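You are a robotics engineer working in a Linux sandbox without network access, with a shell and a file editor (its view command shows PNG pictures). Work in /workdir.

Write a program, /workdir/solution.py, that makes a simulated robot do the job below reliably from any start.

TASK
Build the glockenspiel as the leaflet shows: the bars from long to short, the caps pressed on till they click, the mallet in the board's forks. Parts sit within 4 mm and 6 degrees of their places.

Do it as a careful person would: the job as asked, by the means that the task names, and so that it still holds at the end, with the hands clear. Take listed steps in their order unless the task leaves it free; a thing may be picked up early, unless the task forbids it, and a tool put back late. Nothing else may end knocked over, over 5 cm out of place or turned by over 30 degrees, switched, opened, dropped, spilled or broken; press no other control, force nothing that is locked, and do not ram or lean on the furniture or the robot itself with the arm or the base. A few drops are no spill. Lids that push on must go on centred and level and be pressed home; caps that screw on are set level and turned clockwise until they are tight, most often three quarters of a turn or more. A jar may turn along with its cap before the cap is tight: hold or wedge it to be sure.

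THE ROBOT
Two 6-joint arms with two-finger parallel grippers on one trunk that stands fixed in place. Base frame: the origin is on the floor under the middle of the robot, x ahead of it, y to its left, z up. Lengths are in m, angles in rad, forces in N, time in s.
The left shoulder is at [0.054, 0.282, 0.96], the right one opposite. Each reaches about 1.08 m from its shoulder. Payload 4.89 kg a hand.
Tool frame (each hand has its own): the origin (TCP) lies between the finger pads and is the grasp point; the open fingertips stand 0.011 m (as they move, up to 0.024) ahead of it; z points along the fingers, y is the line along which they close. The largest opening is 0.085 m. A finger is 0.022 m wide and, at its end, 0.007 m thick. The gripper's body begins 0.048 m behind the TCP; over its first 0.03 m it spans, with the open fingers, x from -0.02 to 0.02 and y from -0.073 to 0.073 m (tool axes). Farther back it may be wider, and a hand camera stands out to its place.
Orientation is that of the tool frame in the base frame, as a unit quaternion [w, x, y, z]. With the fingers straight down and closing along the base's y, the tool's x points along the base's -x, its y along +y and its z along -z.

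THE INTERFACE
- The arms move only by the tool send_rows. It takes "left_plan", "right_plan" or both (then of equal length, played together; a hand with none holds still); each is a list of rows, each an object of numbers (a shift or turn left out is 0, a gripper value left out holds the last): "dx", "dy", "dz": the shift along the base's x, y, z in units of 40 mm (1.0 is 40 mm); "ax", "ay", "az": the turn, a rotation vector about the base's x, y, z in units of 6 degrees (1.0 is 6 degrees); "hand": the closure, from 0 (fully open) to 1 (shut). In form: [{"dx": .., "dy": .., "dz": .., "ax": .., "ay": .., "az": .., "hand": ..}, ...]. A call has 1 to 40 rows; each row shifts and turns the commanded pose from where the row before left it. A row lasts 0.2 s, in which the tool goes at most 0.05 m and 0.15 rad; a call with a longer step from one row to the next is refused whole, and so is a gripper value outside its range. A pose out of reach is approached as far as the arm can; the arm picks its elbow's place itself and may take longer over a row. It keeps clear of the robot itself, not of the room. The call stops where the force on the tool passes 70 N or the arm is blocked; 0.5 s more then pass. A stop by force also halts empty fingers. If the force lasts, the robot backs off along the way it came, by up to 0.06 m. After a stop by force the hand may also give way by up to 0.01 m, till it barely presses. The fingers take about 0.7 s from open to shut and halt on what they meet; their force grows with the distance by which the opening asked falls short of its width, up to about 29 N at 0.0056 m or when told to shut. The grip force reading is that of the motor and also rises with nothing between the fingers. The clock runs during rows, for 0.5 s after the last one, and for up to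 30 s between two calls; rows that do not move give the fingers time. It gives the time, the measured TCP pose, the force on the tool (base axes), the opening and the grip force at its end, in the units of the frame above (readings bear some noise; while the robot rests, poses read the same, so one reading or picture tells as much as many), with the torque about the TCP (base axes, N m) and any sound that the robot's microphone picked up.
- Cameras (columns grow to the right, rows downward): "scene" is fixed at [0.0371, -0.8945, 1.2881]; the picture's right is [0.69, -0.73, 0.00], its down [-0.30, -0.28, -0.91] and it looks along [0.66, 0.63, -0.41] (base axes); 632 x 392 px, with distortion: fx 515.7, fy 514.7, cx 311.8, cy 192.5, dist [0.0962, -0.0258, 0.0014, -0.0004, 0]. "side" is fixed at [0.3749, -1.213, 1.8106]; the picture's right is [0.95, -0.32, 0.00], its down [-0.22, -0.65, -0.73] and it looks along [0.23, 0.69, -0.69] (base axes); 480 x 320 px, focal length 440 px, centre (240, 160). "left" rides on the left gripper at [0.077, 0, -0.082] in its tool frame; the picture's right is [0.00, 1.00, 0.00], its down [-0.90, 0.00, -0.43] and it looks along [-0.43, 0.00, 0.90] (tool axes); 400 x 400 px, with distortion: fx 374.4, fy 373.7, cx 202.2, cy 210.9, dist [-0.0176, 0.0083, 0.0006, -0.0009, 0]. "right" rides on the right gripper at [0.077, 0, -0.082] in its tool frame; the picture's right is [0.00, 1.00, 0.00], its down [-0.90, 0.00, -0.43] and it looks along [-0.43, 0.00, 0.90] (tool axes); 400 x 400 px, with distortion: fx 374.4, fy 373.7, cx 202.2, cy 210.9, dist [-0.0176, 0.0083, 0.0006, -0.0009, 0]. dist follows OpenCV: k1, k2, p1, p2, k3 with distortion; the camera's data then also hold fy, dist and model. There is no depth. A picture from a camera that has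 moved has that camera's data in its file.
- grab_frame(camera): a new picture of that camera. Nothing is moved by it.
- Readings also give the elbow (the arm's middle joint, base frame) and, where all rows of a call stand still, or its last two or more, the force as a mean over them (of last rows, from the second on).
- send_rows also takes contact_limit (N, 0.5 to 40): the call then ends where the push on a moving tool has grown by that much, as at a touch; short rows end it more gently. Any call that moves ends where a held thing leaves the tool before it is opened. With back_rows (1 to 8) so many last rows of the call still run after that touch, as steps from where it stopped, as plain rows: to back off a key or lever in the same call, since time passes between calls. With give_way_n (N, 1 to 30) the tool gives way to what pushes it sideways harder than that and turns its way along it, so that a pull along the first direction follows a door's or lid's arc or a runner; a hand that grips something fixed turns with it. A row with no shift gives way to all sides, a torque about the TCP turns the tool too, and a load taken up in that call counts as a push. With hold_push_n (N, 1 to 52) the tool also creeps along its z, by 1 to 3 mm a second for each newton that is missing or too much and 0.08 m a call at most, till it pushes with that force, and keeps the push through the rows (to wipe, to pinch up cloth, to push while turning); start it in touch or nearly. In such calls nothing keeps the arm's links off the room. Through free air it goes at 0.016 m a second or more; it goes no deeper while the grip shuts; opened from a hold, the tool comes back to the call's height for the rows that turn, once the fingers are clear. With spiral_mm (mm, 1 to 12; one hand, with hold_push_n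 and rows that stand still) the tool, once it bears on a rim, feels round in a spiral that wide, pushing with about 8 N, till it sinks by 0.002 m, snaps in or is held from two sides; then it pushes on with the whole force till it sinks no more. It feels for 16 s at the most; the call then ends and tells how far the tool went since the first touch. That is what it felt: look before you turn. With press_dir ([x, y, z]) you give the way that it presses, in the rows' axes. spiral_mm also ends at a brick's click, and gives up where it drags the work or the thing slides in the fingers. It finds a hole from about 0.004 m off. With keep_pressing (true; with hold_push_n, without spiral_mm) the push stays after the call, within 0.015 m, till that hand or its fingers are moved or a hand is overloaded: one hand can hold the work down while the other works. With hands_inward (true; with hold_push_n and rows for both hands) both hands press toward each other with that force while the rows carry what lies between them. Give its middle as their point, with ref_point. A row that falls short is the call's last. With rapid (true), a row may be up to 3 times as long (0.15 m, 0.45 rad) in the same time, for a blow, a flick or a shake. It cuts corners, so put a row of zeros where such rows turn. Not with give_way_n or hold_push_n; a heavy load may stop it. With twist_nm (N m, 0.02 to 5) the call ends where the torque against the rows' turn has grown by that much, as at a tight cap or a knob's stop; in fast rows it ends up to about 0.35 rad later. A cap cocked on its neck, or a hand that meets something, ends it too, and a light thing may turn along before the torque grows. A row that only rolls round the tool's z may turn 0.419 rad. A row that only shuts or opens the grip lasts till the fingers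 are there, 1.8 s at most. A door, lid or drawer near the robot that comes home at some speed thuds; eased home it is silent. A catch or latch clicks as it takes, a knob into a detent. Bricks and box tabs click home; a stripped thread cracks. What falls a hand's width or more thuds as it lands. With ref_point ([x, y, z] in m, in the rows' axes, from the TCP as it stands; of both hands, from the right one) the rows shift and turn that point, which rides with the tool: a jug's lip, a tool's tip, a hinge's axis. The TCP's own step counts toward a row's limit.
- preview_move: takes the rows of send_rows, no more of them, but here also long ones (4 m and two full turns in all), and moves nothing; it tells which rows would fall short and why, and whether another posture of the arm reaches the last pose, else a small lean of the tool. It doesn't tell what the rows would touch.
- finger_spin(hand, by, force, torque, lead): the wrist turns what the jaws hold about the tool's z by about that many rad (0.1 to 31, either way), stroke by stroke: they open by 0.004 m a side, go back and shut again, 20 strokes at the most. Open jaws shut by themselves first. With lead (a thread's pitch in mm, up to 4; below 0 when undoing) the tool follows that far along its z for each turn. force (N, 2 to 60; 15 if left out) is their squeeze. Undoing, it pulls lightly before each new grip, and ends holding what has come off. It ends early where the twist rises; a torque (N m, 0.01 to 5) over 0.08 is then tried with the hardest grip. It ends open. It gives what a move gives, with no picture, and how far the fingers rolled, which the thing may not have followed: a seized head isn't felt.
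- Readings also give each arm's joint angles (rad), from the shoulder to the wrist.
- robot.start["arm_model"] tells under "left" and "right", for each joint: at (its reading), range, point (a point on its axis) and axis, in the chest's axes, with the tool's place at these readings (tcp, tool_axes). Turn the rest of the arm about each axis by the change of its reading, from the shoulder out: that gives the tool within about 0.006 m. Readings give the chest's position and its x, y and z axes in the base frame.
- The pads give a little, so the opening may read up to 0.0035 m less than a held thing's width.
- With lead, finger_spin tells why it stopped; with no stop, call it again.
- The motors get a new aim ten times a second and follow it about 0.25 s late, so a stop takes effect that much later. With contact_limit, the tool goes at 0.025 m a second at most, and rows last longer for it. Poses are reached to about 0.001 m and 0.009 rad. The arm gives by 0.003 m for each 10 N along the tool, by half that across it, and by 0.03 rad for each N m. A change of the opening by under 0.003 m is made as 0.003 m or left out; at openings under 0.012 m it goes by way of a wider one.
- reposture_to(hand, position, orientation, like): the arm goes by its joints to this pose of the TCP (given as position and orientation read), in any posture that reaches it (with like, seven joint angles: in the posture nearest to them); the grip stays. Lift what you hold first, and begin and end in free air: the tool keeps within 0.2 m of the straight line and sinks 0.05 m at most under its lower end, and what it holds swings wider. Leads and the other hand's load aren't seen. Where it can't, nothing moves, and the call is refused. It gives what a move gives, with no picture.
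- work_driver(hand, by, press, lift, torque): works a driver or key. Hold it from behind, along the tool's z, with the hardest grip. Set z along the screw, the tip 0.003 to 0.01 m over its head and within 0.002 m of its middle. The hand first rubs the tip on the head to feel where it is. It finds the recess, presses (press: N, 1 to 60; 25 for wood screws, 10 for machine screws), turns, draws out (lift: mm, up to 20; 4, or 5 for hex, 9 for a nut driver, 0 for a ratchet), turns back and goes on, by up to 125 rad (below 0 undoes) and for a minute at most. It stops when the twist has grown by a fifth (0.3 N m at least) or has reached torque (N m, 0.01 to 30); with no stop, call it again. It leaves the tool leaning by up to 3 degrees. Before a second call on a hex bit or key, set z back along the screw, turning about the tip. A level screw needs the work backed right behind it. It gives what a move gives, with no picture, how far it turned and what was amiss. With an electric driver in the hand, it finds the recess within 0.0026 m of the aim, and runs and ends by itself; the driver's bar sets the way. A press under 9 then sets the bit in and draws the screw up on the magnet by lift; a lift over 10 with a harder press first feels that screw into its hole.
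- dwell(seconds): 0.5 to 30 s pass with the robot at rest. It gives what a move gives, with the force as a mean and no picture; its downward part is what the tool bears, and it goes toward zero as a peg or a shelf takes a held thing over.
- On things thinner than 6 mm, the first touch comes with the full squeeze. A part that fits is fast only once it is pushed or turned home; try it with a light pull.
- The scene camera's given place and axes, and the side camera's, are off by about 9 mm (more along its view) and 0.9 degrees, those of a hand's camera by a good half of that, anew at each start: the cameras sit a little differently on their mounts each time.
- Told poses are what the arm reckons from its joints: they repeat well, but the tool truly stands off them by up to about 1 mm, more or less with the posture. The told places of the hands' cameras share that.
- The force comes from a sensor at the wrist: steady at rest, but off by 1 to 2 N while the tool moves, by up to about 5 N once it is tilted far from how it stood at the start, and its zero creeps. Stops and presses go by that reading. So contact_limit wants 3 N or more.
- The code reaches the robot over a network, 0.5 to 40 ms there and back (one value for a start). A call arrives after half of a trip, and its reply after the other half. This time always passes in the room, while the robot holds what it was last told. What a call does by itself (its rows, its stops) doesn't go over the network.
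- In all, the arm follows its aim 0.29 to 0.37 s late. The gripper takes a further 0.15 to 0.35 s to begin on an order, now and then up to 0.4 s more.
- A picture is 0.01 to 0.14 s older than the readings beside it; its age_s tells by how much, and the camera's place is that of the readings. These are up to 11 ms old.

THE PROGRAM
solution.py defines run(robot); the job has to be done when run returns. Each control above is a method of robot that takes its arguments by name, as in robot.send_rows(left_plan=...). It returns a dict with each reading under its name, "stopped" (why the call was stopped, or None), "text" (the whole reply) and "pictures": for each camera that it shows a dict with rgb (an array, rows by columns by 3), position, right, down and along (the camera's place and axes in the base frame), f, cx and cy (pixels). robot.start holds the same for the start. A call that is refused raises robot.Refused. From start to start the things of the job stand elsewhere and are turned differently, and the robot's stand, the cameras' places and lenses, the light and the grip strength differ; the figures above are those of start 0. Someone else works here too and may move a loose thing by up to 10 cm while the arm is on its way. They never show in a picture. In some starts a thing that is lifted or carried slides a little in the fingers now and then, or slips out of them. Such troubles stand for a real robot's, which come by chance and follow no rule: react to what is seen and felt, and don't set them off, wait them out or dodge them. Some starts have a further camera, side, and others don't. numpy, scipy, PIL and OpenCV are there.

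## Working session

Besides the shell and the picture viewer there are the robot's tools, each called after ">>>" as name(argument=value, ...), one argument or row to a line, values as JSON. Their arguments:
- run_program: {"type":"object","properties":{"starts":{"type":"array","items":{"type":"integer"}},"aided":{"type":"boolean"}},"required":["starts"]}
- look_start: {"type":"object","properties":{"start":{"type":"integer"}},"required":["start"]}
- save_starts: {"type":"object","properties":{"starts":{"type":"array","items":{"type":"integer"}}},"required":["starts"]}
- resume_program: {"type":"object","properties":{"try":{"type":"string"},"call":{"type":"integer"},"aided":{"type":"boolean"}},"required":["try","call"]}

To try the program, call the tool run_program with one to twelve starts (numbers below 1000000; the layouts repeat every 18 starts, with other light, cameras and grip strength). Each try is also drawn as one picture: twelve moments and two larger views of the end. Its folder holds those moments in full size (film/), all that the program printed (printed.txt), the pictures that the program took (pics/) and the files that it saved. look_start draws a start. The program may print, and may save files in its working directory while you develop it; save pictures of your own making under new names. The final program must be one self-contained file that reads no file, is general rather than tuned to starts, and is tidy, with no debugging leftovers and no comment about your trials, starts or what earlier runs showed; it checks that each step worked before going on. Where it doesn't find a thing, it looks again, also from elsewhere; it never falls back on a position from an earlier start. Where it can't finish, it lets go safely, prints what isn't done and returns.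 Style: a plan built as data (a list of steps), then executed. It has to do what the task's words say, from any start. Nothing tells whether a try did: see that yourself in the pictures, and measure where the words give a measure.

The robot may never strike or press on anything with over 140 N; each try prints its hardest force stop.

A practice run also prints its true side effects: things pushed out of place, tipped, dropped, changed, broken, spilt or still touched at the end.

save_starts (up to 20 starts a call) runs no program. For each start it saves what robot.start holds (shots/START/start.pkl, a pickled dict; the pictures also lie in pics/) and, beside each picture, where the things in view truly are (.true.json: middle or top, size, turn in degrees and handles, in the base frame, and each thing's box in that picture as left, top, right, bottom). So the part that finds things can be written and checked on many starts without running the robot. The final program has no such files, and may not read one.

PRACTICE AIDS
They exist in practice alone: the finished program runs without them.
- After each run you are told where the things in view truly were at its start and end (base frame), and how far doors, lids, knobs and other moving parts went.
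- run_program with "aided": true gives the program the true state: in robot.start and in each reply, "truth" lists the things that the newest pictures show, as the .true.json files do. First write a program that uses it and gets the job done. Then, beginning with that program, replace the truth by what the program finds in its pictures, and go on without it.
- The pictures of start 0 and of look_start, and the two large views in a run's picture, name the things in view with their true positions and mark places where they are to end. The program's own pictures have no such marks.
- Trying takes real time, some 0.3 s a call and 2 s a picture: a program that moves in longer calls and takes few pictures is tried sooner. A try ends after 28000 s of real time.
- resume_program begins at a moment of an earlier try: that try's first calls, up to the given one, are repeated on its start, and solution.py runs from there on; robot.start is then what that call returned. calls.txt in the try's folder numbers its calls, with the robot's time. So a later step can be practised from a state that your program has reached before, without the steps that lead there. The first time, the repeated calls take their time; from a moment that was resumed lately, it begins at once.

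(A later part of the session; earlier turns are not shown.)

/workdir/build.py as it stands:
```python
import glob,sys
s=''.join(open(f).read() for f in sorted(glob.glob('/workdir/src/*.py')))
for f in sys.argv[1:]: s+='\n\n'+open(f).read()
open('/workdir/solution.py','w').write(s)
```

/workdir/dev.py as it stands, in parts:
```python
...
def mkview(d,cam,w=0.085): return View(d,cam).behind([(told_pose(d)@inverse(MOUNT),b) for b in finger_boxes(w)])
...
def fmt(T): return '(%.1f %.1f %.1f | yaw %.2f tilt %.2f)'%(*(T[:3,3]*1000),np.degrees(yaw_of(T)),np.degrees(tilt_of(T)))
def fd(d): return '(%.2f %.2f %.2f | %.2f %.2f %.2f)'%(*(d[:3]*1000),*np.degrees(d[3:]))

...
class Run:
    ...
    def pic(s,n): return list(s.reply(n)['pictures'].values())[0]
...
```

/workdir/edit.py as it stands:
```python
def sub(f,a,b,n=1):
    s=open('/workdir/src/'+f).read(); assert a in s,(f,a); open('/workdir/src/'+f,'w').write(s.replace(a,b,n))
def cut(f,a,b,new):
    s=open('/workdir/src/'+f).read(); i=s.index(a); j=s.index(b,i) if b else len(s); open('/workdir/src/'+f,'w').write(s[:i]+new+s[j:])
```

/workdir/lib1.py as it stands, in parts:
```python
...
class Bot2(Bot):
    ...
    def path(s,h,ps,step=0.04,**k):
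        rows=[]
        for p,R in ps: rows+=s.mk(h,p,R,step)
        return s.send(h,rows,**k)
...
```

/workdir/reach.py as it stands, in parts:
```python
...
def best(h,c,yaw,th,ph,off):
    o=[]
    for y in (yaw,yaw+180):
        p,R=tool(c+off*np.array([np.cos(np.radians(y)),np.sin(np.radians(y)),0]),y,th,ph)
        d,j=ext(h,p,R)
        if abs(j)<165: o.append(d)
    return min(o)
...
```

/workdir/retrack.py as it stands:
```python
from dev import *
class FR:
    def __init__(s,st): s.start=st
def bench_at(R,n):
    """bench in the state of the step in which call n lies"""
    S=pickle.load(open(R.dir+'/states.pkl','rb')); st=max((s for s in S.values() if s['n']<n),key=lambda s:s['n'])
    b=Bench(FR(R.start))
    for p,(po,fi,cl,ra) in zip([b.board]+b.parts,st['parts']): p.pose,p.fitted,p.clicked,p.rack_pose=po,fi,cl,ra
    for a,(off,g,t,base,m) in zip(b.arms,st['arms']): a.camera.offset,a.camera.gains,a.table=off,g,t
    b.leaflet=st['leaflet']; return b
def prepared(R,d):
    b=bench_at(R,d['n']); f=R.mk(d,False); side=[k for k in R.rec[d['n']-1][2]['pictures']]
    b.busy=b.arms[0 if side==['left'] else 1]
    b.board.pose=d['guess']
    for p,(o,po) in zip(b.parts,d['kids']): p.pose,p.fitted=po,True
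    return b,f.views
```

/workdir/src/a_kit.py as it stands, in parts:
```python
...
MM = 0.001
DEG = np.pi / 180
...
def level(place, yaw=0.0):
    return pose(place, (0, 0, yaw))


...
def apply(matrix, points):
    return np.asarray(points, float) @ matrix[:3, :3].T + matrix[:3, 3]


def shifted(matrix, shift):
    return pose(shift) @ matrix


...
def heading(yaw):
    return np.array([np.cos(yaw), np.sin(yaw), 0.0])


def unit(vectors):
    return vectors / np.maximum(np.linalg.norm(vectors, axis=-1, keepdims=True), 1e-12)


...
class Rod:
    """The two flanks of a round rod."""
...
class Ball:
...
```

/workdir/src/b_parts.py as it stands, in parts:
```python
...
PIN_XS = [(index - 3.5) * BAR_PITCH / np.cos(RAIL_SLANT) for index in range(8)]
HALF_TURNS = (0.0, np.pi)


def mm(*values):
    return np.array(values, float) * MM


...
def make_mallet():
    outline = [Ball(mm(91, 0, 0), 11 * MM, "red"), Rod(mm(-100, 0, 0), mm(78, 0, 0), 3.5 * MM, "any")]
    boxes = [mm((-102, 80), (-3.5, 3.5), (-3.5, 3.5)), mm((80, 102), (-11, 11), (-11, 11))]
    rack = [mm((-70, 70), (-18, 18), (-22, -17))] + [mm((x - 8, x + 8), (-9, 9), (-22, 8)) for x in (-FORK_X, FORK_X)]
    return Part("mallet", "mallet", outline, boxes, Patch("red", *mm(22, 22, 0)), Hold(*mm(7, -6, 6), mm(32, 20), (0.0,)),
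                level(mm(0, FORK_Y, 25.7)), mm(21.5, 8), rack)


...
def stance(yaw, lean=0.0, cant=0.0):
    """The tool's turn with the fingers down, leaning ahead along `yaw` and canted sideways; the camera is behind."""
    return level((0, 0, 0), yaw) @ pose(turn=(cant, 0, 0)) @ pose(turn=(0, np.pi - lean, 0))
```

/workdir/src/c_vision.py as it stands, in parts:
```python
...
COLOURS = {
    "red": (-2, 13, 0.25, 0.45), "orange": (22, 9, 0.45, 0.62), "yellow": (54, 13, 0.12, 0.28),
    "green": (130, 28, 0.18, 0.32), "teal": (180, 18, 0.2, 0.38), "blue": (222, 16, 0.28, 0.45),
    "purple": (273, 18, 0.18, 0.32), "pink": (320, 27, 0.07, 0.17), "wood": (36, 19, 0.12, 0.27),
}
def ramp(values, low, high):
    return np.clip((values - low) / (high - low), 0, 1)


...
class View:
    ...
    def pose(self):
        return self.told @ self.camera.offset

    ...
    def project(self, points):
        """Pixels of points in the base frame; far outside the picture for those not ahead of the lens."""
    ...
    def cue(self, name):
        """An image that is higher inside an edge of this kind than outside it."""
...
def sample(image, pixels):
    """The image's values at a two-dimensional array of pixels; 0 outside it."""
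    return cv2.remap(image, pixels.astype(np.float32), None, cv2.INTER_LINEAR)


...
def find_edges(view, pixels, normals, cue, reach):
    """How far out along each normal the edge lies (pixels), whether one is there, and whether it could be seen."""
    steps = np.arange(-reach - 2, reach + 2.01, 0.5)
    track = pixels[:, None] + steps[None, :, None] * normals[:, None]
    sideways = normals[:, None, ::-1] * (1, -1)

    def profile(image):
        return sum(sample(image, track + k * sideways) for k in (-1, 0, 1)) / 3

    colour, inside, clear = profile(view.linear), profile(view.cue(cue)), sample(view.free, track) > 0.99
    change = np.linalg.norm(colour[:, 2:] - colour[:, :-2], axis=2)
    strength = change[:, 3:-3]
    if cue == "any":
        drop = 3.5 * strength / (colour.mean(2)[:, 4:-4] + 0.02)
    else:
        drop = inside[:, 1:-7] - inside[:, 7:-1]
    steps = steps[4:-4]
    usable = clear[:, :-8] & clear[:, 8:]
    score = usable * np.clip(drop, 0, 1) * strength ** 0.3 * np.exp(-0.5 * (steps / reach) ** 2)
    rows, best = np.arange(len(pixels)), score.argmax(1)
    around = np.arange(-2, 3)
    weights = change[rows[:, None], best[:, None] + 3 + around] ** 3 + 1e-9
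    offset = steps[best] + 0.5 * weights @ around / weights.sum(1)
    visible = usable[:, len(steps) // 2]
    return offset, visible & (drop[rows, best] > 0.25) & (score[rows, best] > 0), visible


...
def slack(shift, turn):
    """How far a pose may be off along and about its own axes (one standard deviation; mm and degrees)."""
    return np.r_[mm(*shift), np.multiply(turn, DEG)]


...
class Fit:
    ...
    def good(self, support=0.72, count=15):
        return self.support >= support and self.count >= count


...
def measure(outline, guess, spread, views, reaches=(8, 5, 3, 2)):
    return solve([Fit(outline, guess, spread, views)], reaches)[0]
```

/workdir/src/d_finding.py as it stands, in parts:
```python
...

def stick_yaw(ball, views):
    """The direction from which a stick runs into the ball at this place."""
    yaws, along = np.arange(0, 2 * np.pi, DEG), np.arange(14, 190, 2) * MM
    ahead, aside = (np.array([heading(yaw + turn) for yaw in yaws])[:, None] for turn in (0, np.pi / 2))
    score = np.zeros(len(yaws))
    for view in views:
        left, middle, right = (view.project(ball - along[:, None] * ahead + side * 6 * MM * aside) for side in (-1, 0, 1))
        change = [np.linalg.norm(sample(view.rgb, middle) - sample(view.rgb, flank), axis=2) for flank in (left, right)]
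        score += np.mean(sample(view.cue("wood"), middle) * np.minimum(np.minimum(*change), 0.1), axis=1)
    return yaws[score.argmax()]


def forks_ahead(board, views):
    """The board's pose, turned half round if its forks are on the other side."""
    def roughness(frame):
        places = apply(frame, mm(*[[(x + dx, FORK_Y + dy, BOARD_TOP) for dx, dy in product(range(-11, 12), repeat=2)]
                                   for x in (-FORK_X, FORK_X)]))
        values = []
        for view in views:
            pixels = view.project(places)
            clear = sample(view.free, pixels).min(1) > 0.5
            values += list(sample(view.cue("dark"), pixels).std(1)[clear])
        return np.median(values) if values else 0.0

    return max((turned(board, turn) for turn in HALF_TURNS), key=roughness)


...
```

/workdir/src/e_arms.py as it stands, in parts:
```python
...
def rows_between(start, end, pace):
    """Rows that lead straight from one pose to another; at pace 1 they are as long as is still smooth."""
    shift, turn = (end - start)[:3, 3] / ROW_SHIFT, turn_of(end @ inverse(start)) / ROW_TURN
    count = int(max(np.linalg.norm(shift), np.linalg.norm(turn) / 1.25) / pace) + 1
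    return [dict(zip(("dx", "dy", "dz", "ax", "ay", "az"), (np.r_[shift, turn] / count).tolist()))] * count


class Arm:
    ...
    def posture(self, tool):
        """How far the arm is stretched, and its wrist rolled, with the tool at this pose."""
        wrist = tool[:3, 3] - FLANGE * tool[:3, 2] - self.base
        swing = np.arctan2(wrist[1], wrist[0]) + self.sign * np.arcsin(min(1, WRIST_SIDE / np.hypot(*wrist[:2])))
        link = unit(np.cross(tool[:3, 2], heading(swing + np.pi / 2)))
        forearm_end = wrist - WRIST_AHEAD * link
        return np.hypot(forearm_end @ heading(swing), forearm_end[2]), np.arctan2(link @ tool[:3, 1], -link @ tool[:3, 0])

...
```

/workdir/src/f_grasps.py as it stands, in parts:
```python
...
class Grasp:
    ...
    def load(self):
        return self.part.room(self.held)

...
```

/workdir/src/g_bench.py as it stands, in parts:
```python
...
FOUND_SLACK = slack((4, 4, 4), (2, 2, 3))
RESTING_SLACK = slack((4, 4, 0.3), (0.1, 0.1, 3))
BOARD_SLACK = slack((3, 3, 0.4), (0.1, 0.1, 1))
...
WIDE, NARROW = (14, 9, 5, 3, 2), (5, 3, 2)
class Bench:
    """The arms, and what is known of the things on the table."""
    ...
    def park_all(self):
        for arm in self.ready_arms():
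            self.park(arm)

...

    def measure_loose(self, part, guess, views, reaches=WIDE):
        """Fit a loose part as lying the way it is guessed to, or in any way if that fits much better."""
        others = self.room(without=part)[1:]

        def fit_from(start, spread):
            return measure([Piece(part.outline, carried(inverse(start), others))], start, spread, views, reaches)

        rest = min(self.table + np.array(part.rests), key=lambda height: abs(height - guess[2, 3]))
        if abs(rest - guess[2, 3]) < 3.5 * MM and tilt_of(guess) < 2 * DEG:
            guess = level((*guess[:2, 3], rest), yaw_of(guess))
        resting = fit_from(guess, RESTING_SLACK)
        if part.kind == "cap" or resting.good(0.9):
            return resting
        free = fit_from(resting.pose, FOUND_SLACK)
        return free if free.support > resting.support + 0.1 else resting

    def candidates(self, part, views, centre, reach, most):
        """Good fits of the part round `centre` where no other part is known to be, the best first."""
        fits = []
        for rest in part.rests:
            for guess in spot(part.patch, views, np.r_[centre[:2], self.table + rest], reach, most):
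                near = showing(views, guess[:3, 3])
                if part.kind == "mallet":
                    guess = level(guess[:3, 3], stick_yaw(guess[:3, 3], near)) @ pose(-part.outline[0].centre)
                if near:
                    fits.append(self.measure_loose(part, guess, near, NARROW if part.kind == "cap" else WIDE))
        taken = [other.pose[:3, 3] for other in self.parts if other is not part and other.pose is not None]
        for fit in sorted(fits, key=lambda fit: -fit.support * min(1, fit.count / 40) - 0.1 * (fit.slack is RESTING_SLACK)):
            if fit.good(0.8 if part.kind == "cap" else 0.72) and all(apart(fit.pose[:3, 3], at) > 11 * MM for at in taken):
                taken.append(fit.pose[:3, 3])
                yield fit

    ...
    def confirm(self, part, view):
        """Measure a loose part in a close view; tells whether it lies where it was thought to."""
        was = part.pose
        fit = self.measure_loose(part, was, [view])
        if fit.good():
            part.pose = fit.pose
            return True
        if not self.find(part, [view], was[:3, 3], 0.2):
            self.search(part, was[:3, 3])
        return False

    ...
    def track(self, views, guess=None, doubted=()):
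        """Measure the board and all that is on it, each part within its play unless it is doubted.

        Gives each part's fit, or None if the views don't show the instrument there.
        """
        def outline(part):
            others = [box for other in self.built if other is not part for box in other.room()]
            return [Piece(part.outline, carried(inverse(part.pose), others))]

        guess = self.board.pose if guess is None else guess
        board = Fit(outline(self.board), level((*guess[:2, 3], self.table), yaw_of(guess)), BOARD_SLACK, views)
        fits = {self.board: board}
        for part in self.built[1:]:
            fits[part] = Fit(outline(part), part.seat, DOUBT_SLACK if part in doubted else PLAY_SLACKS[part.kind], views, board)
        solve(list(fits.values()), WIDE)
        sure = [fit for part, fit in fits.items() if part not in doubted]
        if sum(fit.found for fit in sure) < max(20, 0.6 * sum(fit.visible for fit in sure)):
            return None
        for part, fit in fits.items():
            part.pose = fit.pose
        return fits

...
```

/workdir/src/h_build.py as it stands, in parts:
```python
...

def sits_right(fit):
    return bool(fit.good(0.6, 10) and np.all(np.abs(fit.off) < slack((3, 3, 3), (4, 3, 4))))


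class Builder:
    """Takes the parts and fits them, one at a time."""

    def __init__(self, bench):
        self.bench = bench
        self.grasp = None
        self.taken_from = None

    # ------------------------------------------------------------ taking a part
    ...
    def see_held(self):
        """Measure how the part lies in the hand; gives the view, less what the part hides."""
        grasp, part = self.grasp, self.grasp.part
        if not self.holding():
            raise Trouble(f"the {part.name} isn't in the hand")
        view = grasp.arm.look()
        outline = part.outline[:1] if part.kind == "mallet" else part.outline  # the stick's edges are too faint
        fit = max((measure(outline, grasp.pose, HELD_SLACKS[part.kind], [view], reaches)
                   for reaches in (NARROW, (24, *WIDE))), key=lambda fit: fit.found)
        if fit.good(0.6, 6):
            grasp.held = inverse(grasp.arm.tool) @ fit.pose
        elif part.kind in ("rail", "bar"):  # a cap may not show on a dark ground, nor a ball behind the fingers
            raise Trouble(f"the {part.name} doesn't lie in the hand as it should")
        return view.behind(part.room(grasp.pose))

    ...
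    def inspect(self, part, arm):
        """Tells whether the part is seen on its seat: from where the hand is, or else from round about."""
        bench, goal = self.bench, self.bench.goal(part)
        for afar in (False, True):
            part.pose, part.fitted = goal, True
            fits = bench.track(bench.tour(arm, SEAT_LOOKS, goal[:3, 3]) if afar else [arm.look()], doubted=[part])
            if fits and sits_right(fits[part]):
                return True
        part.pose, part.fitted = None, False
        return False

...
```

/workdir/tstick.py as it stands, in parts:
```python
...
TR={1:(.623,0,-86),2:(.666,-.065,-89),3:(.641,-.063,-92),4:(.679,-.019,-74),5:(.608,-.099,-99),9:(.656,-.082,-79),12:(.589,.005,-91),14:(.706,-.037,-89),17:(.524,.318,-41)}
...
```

```bash
cd /workdir && cat > /tmp/e5.py <<'EOF'
import sys; sys.path.insert(0,'/workdir')
from edit import *
sub('b_parts.py','''    outline = [Ball(mm(91, 0, 0), 11 * MM, "red"), Rod(mm(-100, 0, 0), mm(78, 0, 0), 3.5 * MM, "any")]
''','''    outline = [Ball(BALL, 11 * MM, "red")]
''')
sub('b_parts.py','mm(21.5, 8), rack)','mm(21.5, 11), rack)')
sub('b_parts.py','''HALF_TURNS = (0.0, np.pi)
''','''HALF_TURNS = (0.0, np.pi)
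BALL, STICK_RADIUS = np.array([91 * MM, 0, 0]), 3.5 * MM
''')
cut('d_finding.py','def stick_yaw(','def forks_ahead(','''def aim_stick(fit, swing, tilt=0.0):
    """Swing and tilt a fitted mallet about its ball, by up to so much, to where the stick's two flanks show best."""
    turns = [(0, pitch, yaw) for yaw in np.arange(-swing, swing, 0.25 * DEG) for pitch in np.arange(-tilt, tilt + 1e-6, DEG / 2)]
    ball, ahead = apply(fit.pose, BALL), Rotation.from_rotvec(turns).apply((1, 0, 0))[:, None] @ fit.pose[:3, :3].T
    axis = ball - np.arange(16, 192, 3)[:, None] * MM * ahead
    score = np.zeros(len(turns))
    for view in fit.views:
        aside = unit(np.cross(ahead, view.eye - ball))
        step = max(0.5 * MM, np.linalg.norm(view.eye - ball) / view.focal[0])
        image = np.log(cv2.GaussianBlur(view.rgb, (0, 0), 0.6) + 0.03)
        contrast = 1.0
        for side in (-1, 1):
            inner, outer = (sample(image, view.project(axis + side * (STICK_RADIUS + out) * aside)) for out in (-step, step))
            contrast *= np.sqrt(np.minimum(np.linalg.norm(outer - inner, axis=2), 0.4))
        score += np.mean(sample(view.cue("wood") * view.free, view.project(axis)) * contrast, axis=1)
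    fit.pose = fit.pose @ pose(BALL, turns[score.argmax()]) @ pose(-BALL)


''')
sub('g_bench.py','''                if part.kind == "mallet":
                    guess = level(guess[:3, 3], stick_yaw(guess[:3, 3], near)) @ pose(-part.outline[0].centre)
                if near:
                    fits.append(self.measure_loose(part, guess, near, NARROW if part.kind == "cap" else WIDE))
''','''                if near and part.kind == "mallet":
                    fits.append(self.measure_loose(part, guess @ pose(-BALL), near, swing=np.pi))
                elif near:
                    fits.append(self.measure_loose(part, guess, near, NARROW if part.kind == "cap" else WIDE))
''')
sub('g_bench.py','def measure_loose(self, part, guess, views, reaches=WIDE):','def measure_loose(self, part, guess, views, reaches=WIDE, swing=8 * DEG):')
cut('g_bench.py','        resting = fit_from(guess, RESTING_SLACK)','    def candidates(','''        fit = fit_from(guess, RESTING_SLACK)
        if part.kind != "cap" and not fit.good(0.9):
            free = fit_from(fit.pose, LEVEL_SLACK if part.kind == "mallet" else FOUND_SLACK)
            fit = free if free.support > fit.support + 0.1 else fit
        if part.kind == "mallet" and fit.good(0.6):
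            aim_stick(fit, swing)
        return fit

''')
sub('g_bench.py','RESTING_SLACK =','''LEVEL_SLACK = slack((4, 4, 4), (0.1, 0.1, 0.1))
RESTING_SLACK =''')
sub('g_bench.py','''        if fit.good():
            part.pose = fit.pose
            return True''','''        if fit.good(0.65):
            part.pose = fit.pose
            return True''')
sub('g_bench.py','''        sure = [fit''','''        if self.mallet in doubted:
            aim_stick(fits[self.mallet], 8 * DEG, 6 * DEG if len(views) > 1 else 0)
        sure = [fit''')
sub('h_build.py','''        outline = part.outline[:1] if part.kind == "mallet" else part.outline  # the stick's edges are too faint
        fit = max((measure(outline,''','''        fit = max((measure(part.outline,''')
cut('h_build.py','def sits_right(','class Builder','''def sits_right(part, fit):
    most = slack((3, 2.5, 4), (90, 2.6, 1.6)) if part.kind == "mallet" else slack((3, 3, 3), (4, 3, 4))
    return bool(fit.good(0.5, 10) and np.all(np.abs(fit.off) < most))


''')
sub('h_build.py','sits_right(fits[part])','sits_right(part, fits[part])',2)
# glare
sub('c_vision.py','''    if cue == "any":
        drop = 3.5 * strength / (colour.mean(2)[:, 4:-4] + 0.02)
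    else:
        drop = inside[:, 1:-7] - inside[:, 7:-1]
''','''    contrast, drop = 3.5 * strength / (colour.mean(2)[:, 4:-4] + 0.02), inside[:, 1:-7] - inside[:, 7:-1]
    if cue == "any":
        drop = contrast
    elif cue in COLOURS and reach <= 5:  # glare washes the colour out, but the edge stays
        drop = np.maximum(drop, ramp(colour.min(2)[:, 1:-7], 0.25, 0.4) * np.minimum(contrast, 0.6))
''')
EOF
python3 /tmp/e5.py; cat > /tmp/t.py <<'EOF'
import sys; sys.path.insert(0,'/workdir')
from retrack import *
from tstick import TR
for name in ('016_start1','016_start2','016_start4','018_start3','018_start5','018_start9','018_start12','018_start14','018_start17'):
    R=Run(name); x,y,yaw=TR[int(name.split('start')[1])]; out=[name[4:],(x,y,yaw)]
    S=pickle.load(open(R.dir+'/states.pkl','rb')); n0,n1=S['find the parts']['n'],S['fit the red rail']['n']
    b=bench_at(R,n1+1); cam={a.side:a.camera for a in b.arms}
    views=[mkview(R.pic(n),cam[list(R.rec[n-1][2]['pictures'])[0]]) for n in range(n0+1,n1+1) if R.rec[n-1][2]['pictures']]
    b.mallet.pose=b.mallet.rack_pose=None
    out+=[(fmt(f.pose),round(f.support,2)) for f in b.candidates(b.mallet,views,b.board.pose[:3,3],0.72,3)]
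    print(*out)
    ds=[d for d in R.fits if d['who']=='track' and len(d['kids'])==19]
    for d in [ds[0],ds[-1]] if ds else []:
        b,views=prepared(R,d); dd=[b.mallet] if len(views)==1 else b.parts[2:]; fits=b.track(views,doubted=dd)
        print('    ',fd(fits[b.mallet].off),'%.2f'%min(fits[p].support for p in dd),[p.name for p in dd if not sits_right(p,fits[p])])
EOF
python3 /tmp/t.py
```

```text
start1 (0.623, 0, -86) ('(621.9 0.8 740.2 | yaw -85.66 tilt 0.01)', np.float64(0.9))
     (-0.32 0.27 -0.36 | -0.00 0.57 -0.45) 0.66 []
     (-0.96 -0.07 1.14 | 0.04 -0.04 -0.09) 0.87 []
start2 (0.666, -0.065, -89) ('(664.6 -65.6 739.8 | yaw -88.67 tilt 0.00)', np.float64(0.9))
     (0.12 -0.01 -0.12 | -0.00 0.20 -0.02) 0.70 []
     (-1.21 0.11 0.75 | 0.00 0.58 0.17) 0.71 []
start4 (0.679, -0.019, -74) ('(679.7 -19.3 739.6 | yaw -73.40 tilt 0.00)', np.float64(0.99))
     (1.00 0.13 -0.01 | 0.00 0.01 0.21) 0.97 []
     (-2.27 -3.36 -1.95 | -0.01 -2.19 2.57) 0.91 ['mallet']
start3 (0.641, -0.063, -92) ('(640.4 -63.5 741.0 | yaw -91.15 tilt 0.01)', np.float64(0.93)) ('(715.4 306.8 730.4 | yaw 133.66 tilt 0.00)', np.float64(0.79))
     (-0.65 0.54 -0.18 | 0.00 0.29 -0.03) 1.00 []
     (-0.48 0.48 0.96 | 0.05 0.26 -0.09) 0.81 []
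start5 (0.608, -0.099, -99) ('(608.0 -98.5 739.7 | yaw -98.52 tilt 0.02)', np.float64(0.91))
     (0.26 -0.41 -0.09 | 0.00 0.14 0.23) 1.00 []
     (-0.22 -0.79 1.83 | -0.00 0.62 0.51) 0.79 []
start9 (0.656, -0.082, -79) ('(657.1 -82.6 740.5 | yaw -79.42 tilt 0.00)', np.float64(0.9)) ('(874.0 268.9 730.1 | yaw 166.67 tilt 0.00)', np.float64(0.95)) ('(683.3 233.8 730.1 | yaw 113.16 tilt 0.00)', np.float64(0.8))
start12 (0.589, 0.005, -91) ('(587.2 3.9 739.3 | yaw -90.00 tilt 0.00)', np.float64(1.0))
     (1.54 2.36 -1.05 | -0.03 1.64 -2.40) 1.00 ['mallet']
     (1.65 3.96 5.90 | 0.01 4.68 -3.39) 0.89 ['mallet']
start14 (0.706, -0.037, -89) ('(704.3 -36.4 743.9 | yaw -88.81 tilt 0.01)', np.float64(0.85))
     (0.13 0.28 0.06 | 0.00 -0.10 0.44) 0.67 []
     (-0.64 -1.05 0.25 | -0.01 -0.38 0.98) 0.82 []
start17 (0.524, 0.318, -41) ('(522.9 318.7 740.1 | yaw -40.90 tilt 0.02)', np.float64(0.86))
```

```bash
cd /workdir && cat > d_near.py <<'EOF'
def run(robot):
    bench=Bench(robot); bench.park_all(); out=open('near.txt','w')
    for arm in bench.arms:
        for bearing in (-60,-20,10,40,80):
            b=arm.sign*bearing*DEG
            for lean,roll,z in ((0,0,.755),(15,0,.755),(-10,0,.755),(5,75,.755),(5,-75,.755),(15,0,.84),(25,0,.95),(-15,30,1.0)):
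                row=[]
                for r in (0.42,0.38,0.35,0.32,0.29):
                    tool=shifted(stance(b+(roll+20*arm.sign)*DEG,lean*DEG),np.r_[(arm.base+r*heading(b))[:2],z])
                    rows=rows_between(arm.tool,tool,1.0)
                    rep=robot.preview_move(**{arm.side+'_plan':rows})
                    t=rep['text']; bad='short by' in t
                    row.append('%.0f%s'%(arm.posture(tool)[0]*1000,'X' if bad else ''))
                    if bad: row.append(t[t.index('short by')-45:][:70].replace('\n',' ')); break
                print(arm.side,bearing,lean,roll,z,*row,file=out)
        if arm.side=='left': print(rep['text'][:300])
EOF
python3 build.py d_near.py
```

```text
(no output)
```

>>> run_program(
  starts=[17],
)

```text
start 17: the program ran to its end; ended at 13 s after 354 calls; force stops 0; side effects: none; picture: runs/019_start17/film.png
truly, at the start (base frame, m): glockenspiel board middle [0.66, 0.467, 0.735], turned -38.0 degrees; red felted rail middle [0.826, 0.32, 0.739], turned 47.0 degrees; green felted rail middle [0.831, 0.216, 0.736], turned 39.0 degrees; red bar middle [0.315, 0.621, 0.734], turned -46.0 degrees; orange bar middle [0.498, 0.72, 0.734], turned -51.0 degrees; yellow bar middle [0.391, 0.542, 0.734], turned -46.0 degrees; green bar middle [0.429, 0.806, 0.734], turned -51.0 degrees; teal bar middle [0.532, 0.677, 0.734], turned -51.0 degrees; blue bar middle [0.277, 0.661, 0.734], turned -46.0 degrees; purple bar middle [0.464, 0.763, 0.734], turned -51.0 degrees; pink bar middle [0.353, 0.582, 0.734], turned -46.0 degrees; mallet middle [0.524, 0.318, 0.741], turned -41.0 degrees; pin cap middle [0.718, 0.177, 0.726], turned -164.0 degrees; pin cap middle [0.676, 0.215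, 0.726], turned 158.0 degrees; pin cap middle [0.943, 0.163, 0.726], turned -171.0 degrees; pin cap middle [0.83, 0.015, 0.726], turned 132.0 degrees
truly, at the end (base frame, m): glockenspiel board middle [0.66, 0.467, 0.735], turned -38.0 degrees; red felted rail middle [0.826, 0.32, 0.739], turned 47.0 degrees; green felted rail middle [0.831, 0.216, 0.736], turned 39.0 degrees; red bar middle [0.315, 0.621, 0.734], turned -46.0 degrees; orange bar middle [0.498, 0.72, 0.734], turned -51.0 degrees; yellow bar middle [0.391, 0.542, 0.734], turned -46.0 degrees; green bar middle [0.429, 0.806, 0.734], turned -51.0 degrees; teal bar middle [0.532, 0.677, 0.734], turned -51.0 degrees; blue bar middle [0.277, 0.661, 0.734], turned -46.0 degrees; purple bar middle [0.464, 0.763, 0.734], turned -51.0 degrees; pink bar middle [0.353, 0.582, 0.734], turned -46.0 degrees; mallet middle [0.524, 0.318, 0.741], turned -41.0 degrees; pin cap middle [0.718, 0.177, 0.726], turned -164.0 degrees; pin cap middle [0.676, 0.215, 0.726], turned 158.0 degrees; pin cap middle [0.943, 0.163, 0.726], turned -171.0 degrees; pin cap middle [0.83, 0.015, 0.726], turned 132.0 degrees
every row is in reach
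```

```bash
cd /workdir; ls; cat runs/019_start17/near.txt | head -100; wc -l src/*.py
```

```text
alltruth.py
build.py
cam0_left.pkl
cam0_right.pkl
colstat.py
d_leaf.py
d_log.py
d_near.py
d_resume.py
d_settle.py
d_survey.py
dev.py
dig.py
edit.py
lib0.py
lib1.py
mkresume.py
model_shots.pkl
mont.py
ov.py
p_right.pkl
pfit.py
pics
reach.py
replay.py
retrack.py
runs
shots
solution.py
src
start0
t1.py
t10.py
t11.py
t2.py
t20.py
t21.py
t22.py
t23.py
t24.py
t3.py
t4.py
t5.py
t6.py
t7.py
t8.py
t9.py
tplan.py
tstick.py
v
left -60 0 0 0.755 300X (row 8: the arm would meet the robot's body; short by 0.033 m and 0.08
left -60 15 0 0.755 239X (row 7: the arm would meet the robot's body; short by 0.015 m and 0.03
left -60 -10 0 0.755 345X (row 8: the arm would meet the robot's body; short by 0.011 m and 0.03
left -60 5 75 0.755 303X (row 8: the arm would meet the robot's body; short by 0.014 m and 0.01
left -60 5 -75 0.755 288X (row 9: the arm would meet the robot's body; short by 0.024 m and 0.08
left -60 15 0 0.84 255X (row 7: the arm would meet the robot's body; short by 0.007 m and 0.01
left -60 25 0 0.95 265X  arm can't take that pose from this posture; short by 0.026 m and 0.07
left -60 -15 30 1.0 456X (row 8: the arm would meet the robot's body; short by 0.016 m and 0.03
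left -20 0 0 0.755 300 258 226 194 161X row 13: the arm would meet the robot's body; short by 0.022 m and 0.05
left -20 15 0 0.755 239 196 163X row 12: the arm would meet the robot's body; short by 0.02 m and 0.035
left -20 -10 0 0.755 345 304 272 241 209
left -20 5 75 0.755 303 260 229 196 164X row 12: the arm would meet the robot's body; short by 0.007 m and 0.0 
left -20 5 -75 0.755 288 245 214 181 148X row 15: the arm would meet the robot's body; short by 0.005 m and 0.01
left -20 15 0 0.84 255 215 185 156X (row 9: the arm would meet the robot's body; short by 0.034 m and 0.07
left -20 25 0 0.95 265 233X row 10: the arm would meet the robot's body; short by 0.039 m and 0.08
left -20 -15 30 1.0 456 425 404 383 364
left 10 0 0 0.755 300 258 226 194 161
left 10 15 0 0.755 239 196 163 129X row 11: the arm would meet the robot's body; short by 0.014 m and 0.01
left 10 -10 0 0.755 345 304 272 241 209
left 10 5 75 0.755 303 260 229 196 164
left 10 5 -75 0.755 288 245 214 181 148X row 15: the arm would meet the robot's body; short by 0.005 m and 0.01
left 10 15 0 0.84 255 215 185 156 128X row 11: the arm would meet the robot's body; short by 0.02 m and 0.035
left 10 25 0 0.95 265 233 210 191 176X (row 8: the arm would meet the robot's body; short by 0.006 m and 0.01
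left 10 -15 30 1.0 456 425 404 383 364
left 40 0 0 0.755 300 258 226 194 161
left 40 15 0 0.755 239 196 163 129X row 10: the arm would meet the robot's body; short by 0.018 m and 0.01
left 40 -10 0 0.755 345 304 272 241 209
left 40 5 75 0.755 303 260 229 196 164
left 40 5 -75 0.755 288 245 214 181 148X row 12: the arm would meet the robot's body; short by 0.003 m and 0.01
left 40 15 0 0.84 255 215 185 156 128X (row 9: the arm would meet the robot's body; short by 0.029 m and 0.03
left 40 25 0 0.95 265 233 210 191 176
left 40 -15 30 1.0 456 425 404 383 364
left 80 0 0 0.755 300 258 226 194 161
left 80 15 0 0.755 239 196 163 129X row 10: the arm would meet the robot's body; short by 0.038 m and 0.05
left 80 -10 0 0.755 345 304 272 241 209
left 80 5 75 0.755 303 260 229 196 164
left 80 5 -75 0.755 288 245 214 181 148
left 80 15 0 0.84 255 215 185 156 128X (row 8: the arm would meet the robot's body; short by 0.022 m and 0.03
left 80 25 0 0.95 265 233 210 191 176
left 80 -15 30 1.0 456 425 404 383 364
right -60 0 0 0.755 300 258 226 194 161X row 14: the arm would meet the robot's body; short by 0.018 m and 0.01
right -60 15 0 0.755 239 196 163 129X row 11: the arm would meet the robot's body; short by 0.02 m and 0.035
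right -60 -10 0 0.755 345 304 272 241 209X row 14: the arm would meet the robot's body; short by 0.014 m and 0.01
right -60 5 75 0.755 288 245 214 181X row 16: the arm would meet the robot's body; short by 0.017 m and 0.07
right -60 5 -75 0.755 303 260 229 196 164X row 14: the arm would meet the robot's body; short by 0.019 m and 0.01
right -60 15 0 0.84 255 215 185 156 128X row 11: the arm would meet the robot's body; short by 0.023 m and 0.03
right -60 25 0 0.95 265 233 210 191 176
right -60 -15 30 1.0 471 439 416 394 374
right -20 0 0 0.755 300 258 226 194 161
right -20 15 0 0.755 239 196 163 129X row 10: the arm would meet the robot's body; short by 0.014 m and 0.01
right -20 -10 0 0.755 345 304 272 241 209
right -20 5 75 0.755 288 245 214 181 148
right -20 5 -75 0.755 303 260 229 196 164
right -20 15 0 0.84 255 215 185 156 128X (row 9: the arm would meet the robot's body; short by 0.028 m and 0.01
right -20 25 0 0.95 265 233 210 191 176
right -20 -15 30 1.0 471 439 416 394 374
right 10 0 0 0.755 300 258 226 194 161
right 10 15 0 0.755 239 196 163 129X (row 9: the arm would meet the robot's body; short by 0.004 m and 0.0 
right 10 -10 0 0.755 345 304 272 241 209
right 10 5 75 0.755 288 245 214 181 148
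right 10 5 -75 0.755 303 260 229 196 164
right 10 15 0 0.84 255 215 185 156 128X (row 8: the arm would meet the robot's body; short by 0.022 m and 0.03
right 10 25 0 0.95 265 233 210 191 176
right 10 -15 30 1.0 471 439 416 394 374
right 40 0 0 0.755 300 258 226 194 161
right 40 15 0 0.755 239 196 163 129X row 10: the arm would meet the robot's body; short by 0.018 m and 0.03
right 40 -10 0 0.755 345 304 272 241 209
right 40 5 75 0.755 288 245 214 181 148
right 40 5 -75 0.755 303 260 229 196 164
right 40 15 0 0.84 255 215 185 156 128X row 10: the arm would meet the robot's body; short by 0.03 m and 0.087
right 40 25 0 0.95 265 233 210 191 176
right 40 -15 30 1.0 471 439 416 394 374
right 80 0 0 0.755 300 258 226 194 161
right 80 15 0 0.755 239 196 163X row 13: the arm would meet the robot's body; short by 0.006 m and 0.01
right 80 -10 0 0.755 345 304 272 241 209
right 80 5 75 0.755 288 245 214 181 148X row 12: the arm would meet the robot's body; short by 0.025 m and 0.01
right 80 5 -75 0.755 303 260 229 196 164
right 80 15 0 0.84 255 215 185 156 128X row 12: the arm would meet the robot's body; short by 0.038 m and 0.12
right 80 25 0 0.95 265 233 210 191 176
right 80 -15 30 1.0 471 439 416 394 374
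  248 src/a_kit.py
  145 src/b_parts.py
  300 src/c_vision.py
  122 src/d_finding.py
  107 src/e_arms.py
  111 src/f_grasps.py
  297 src/g_bench.py
  247 src/h_build.py
 1577 total
```

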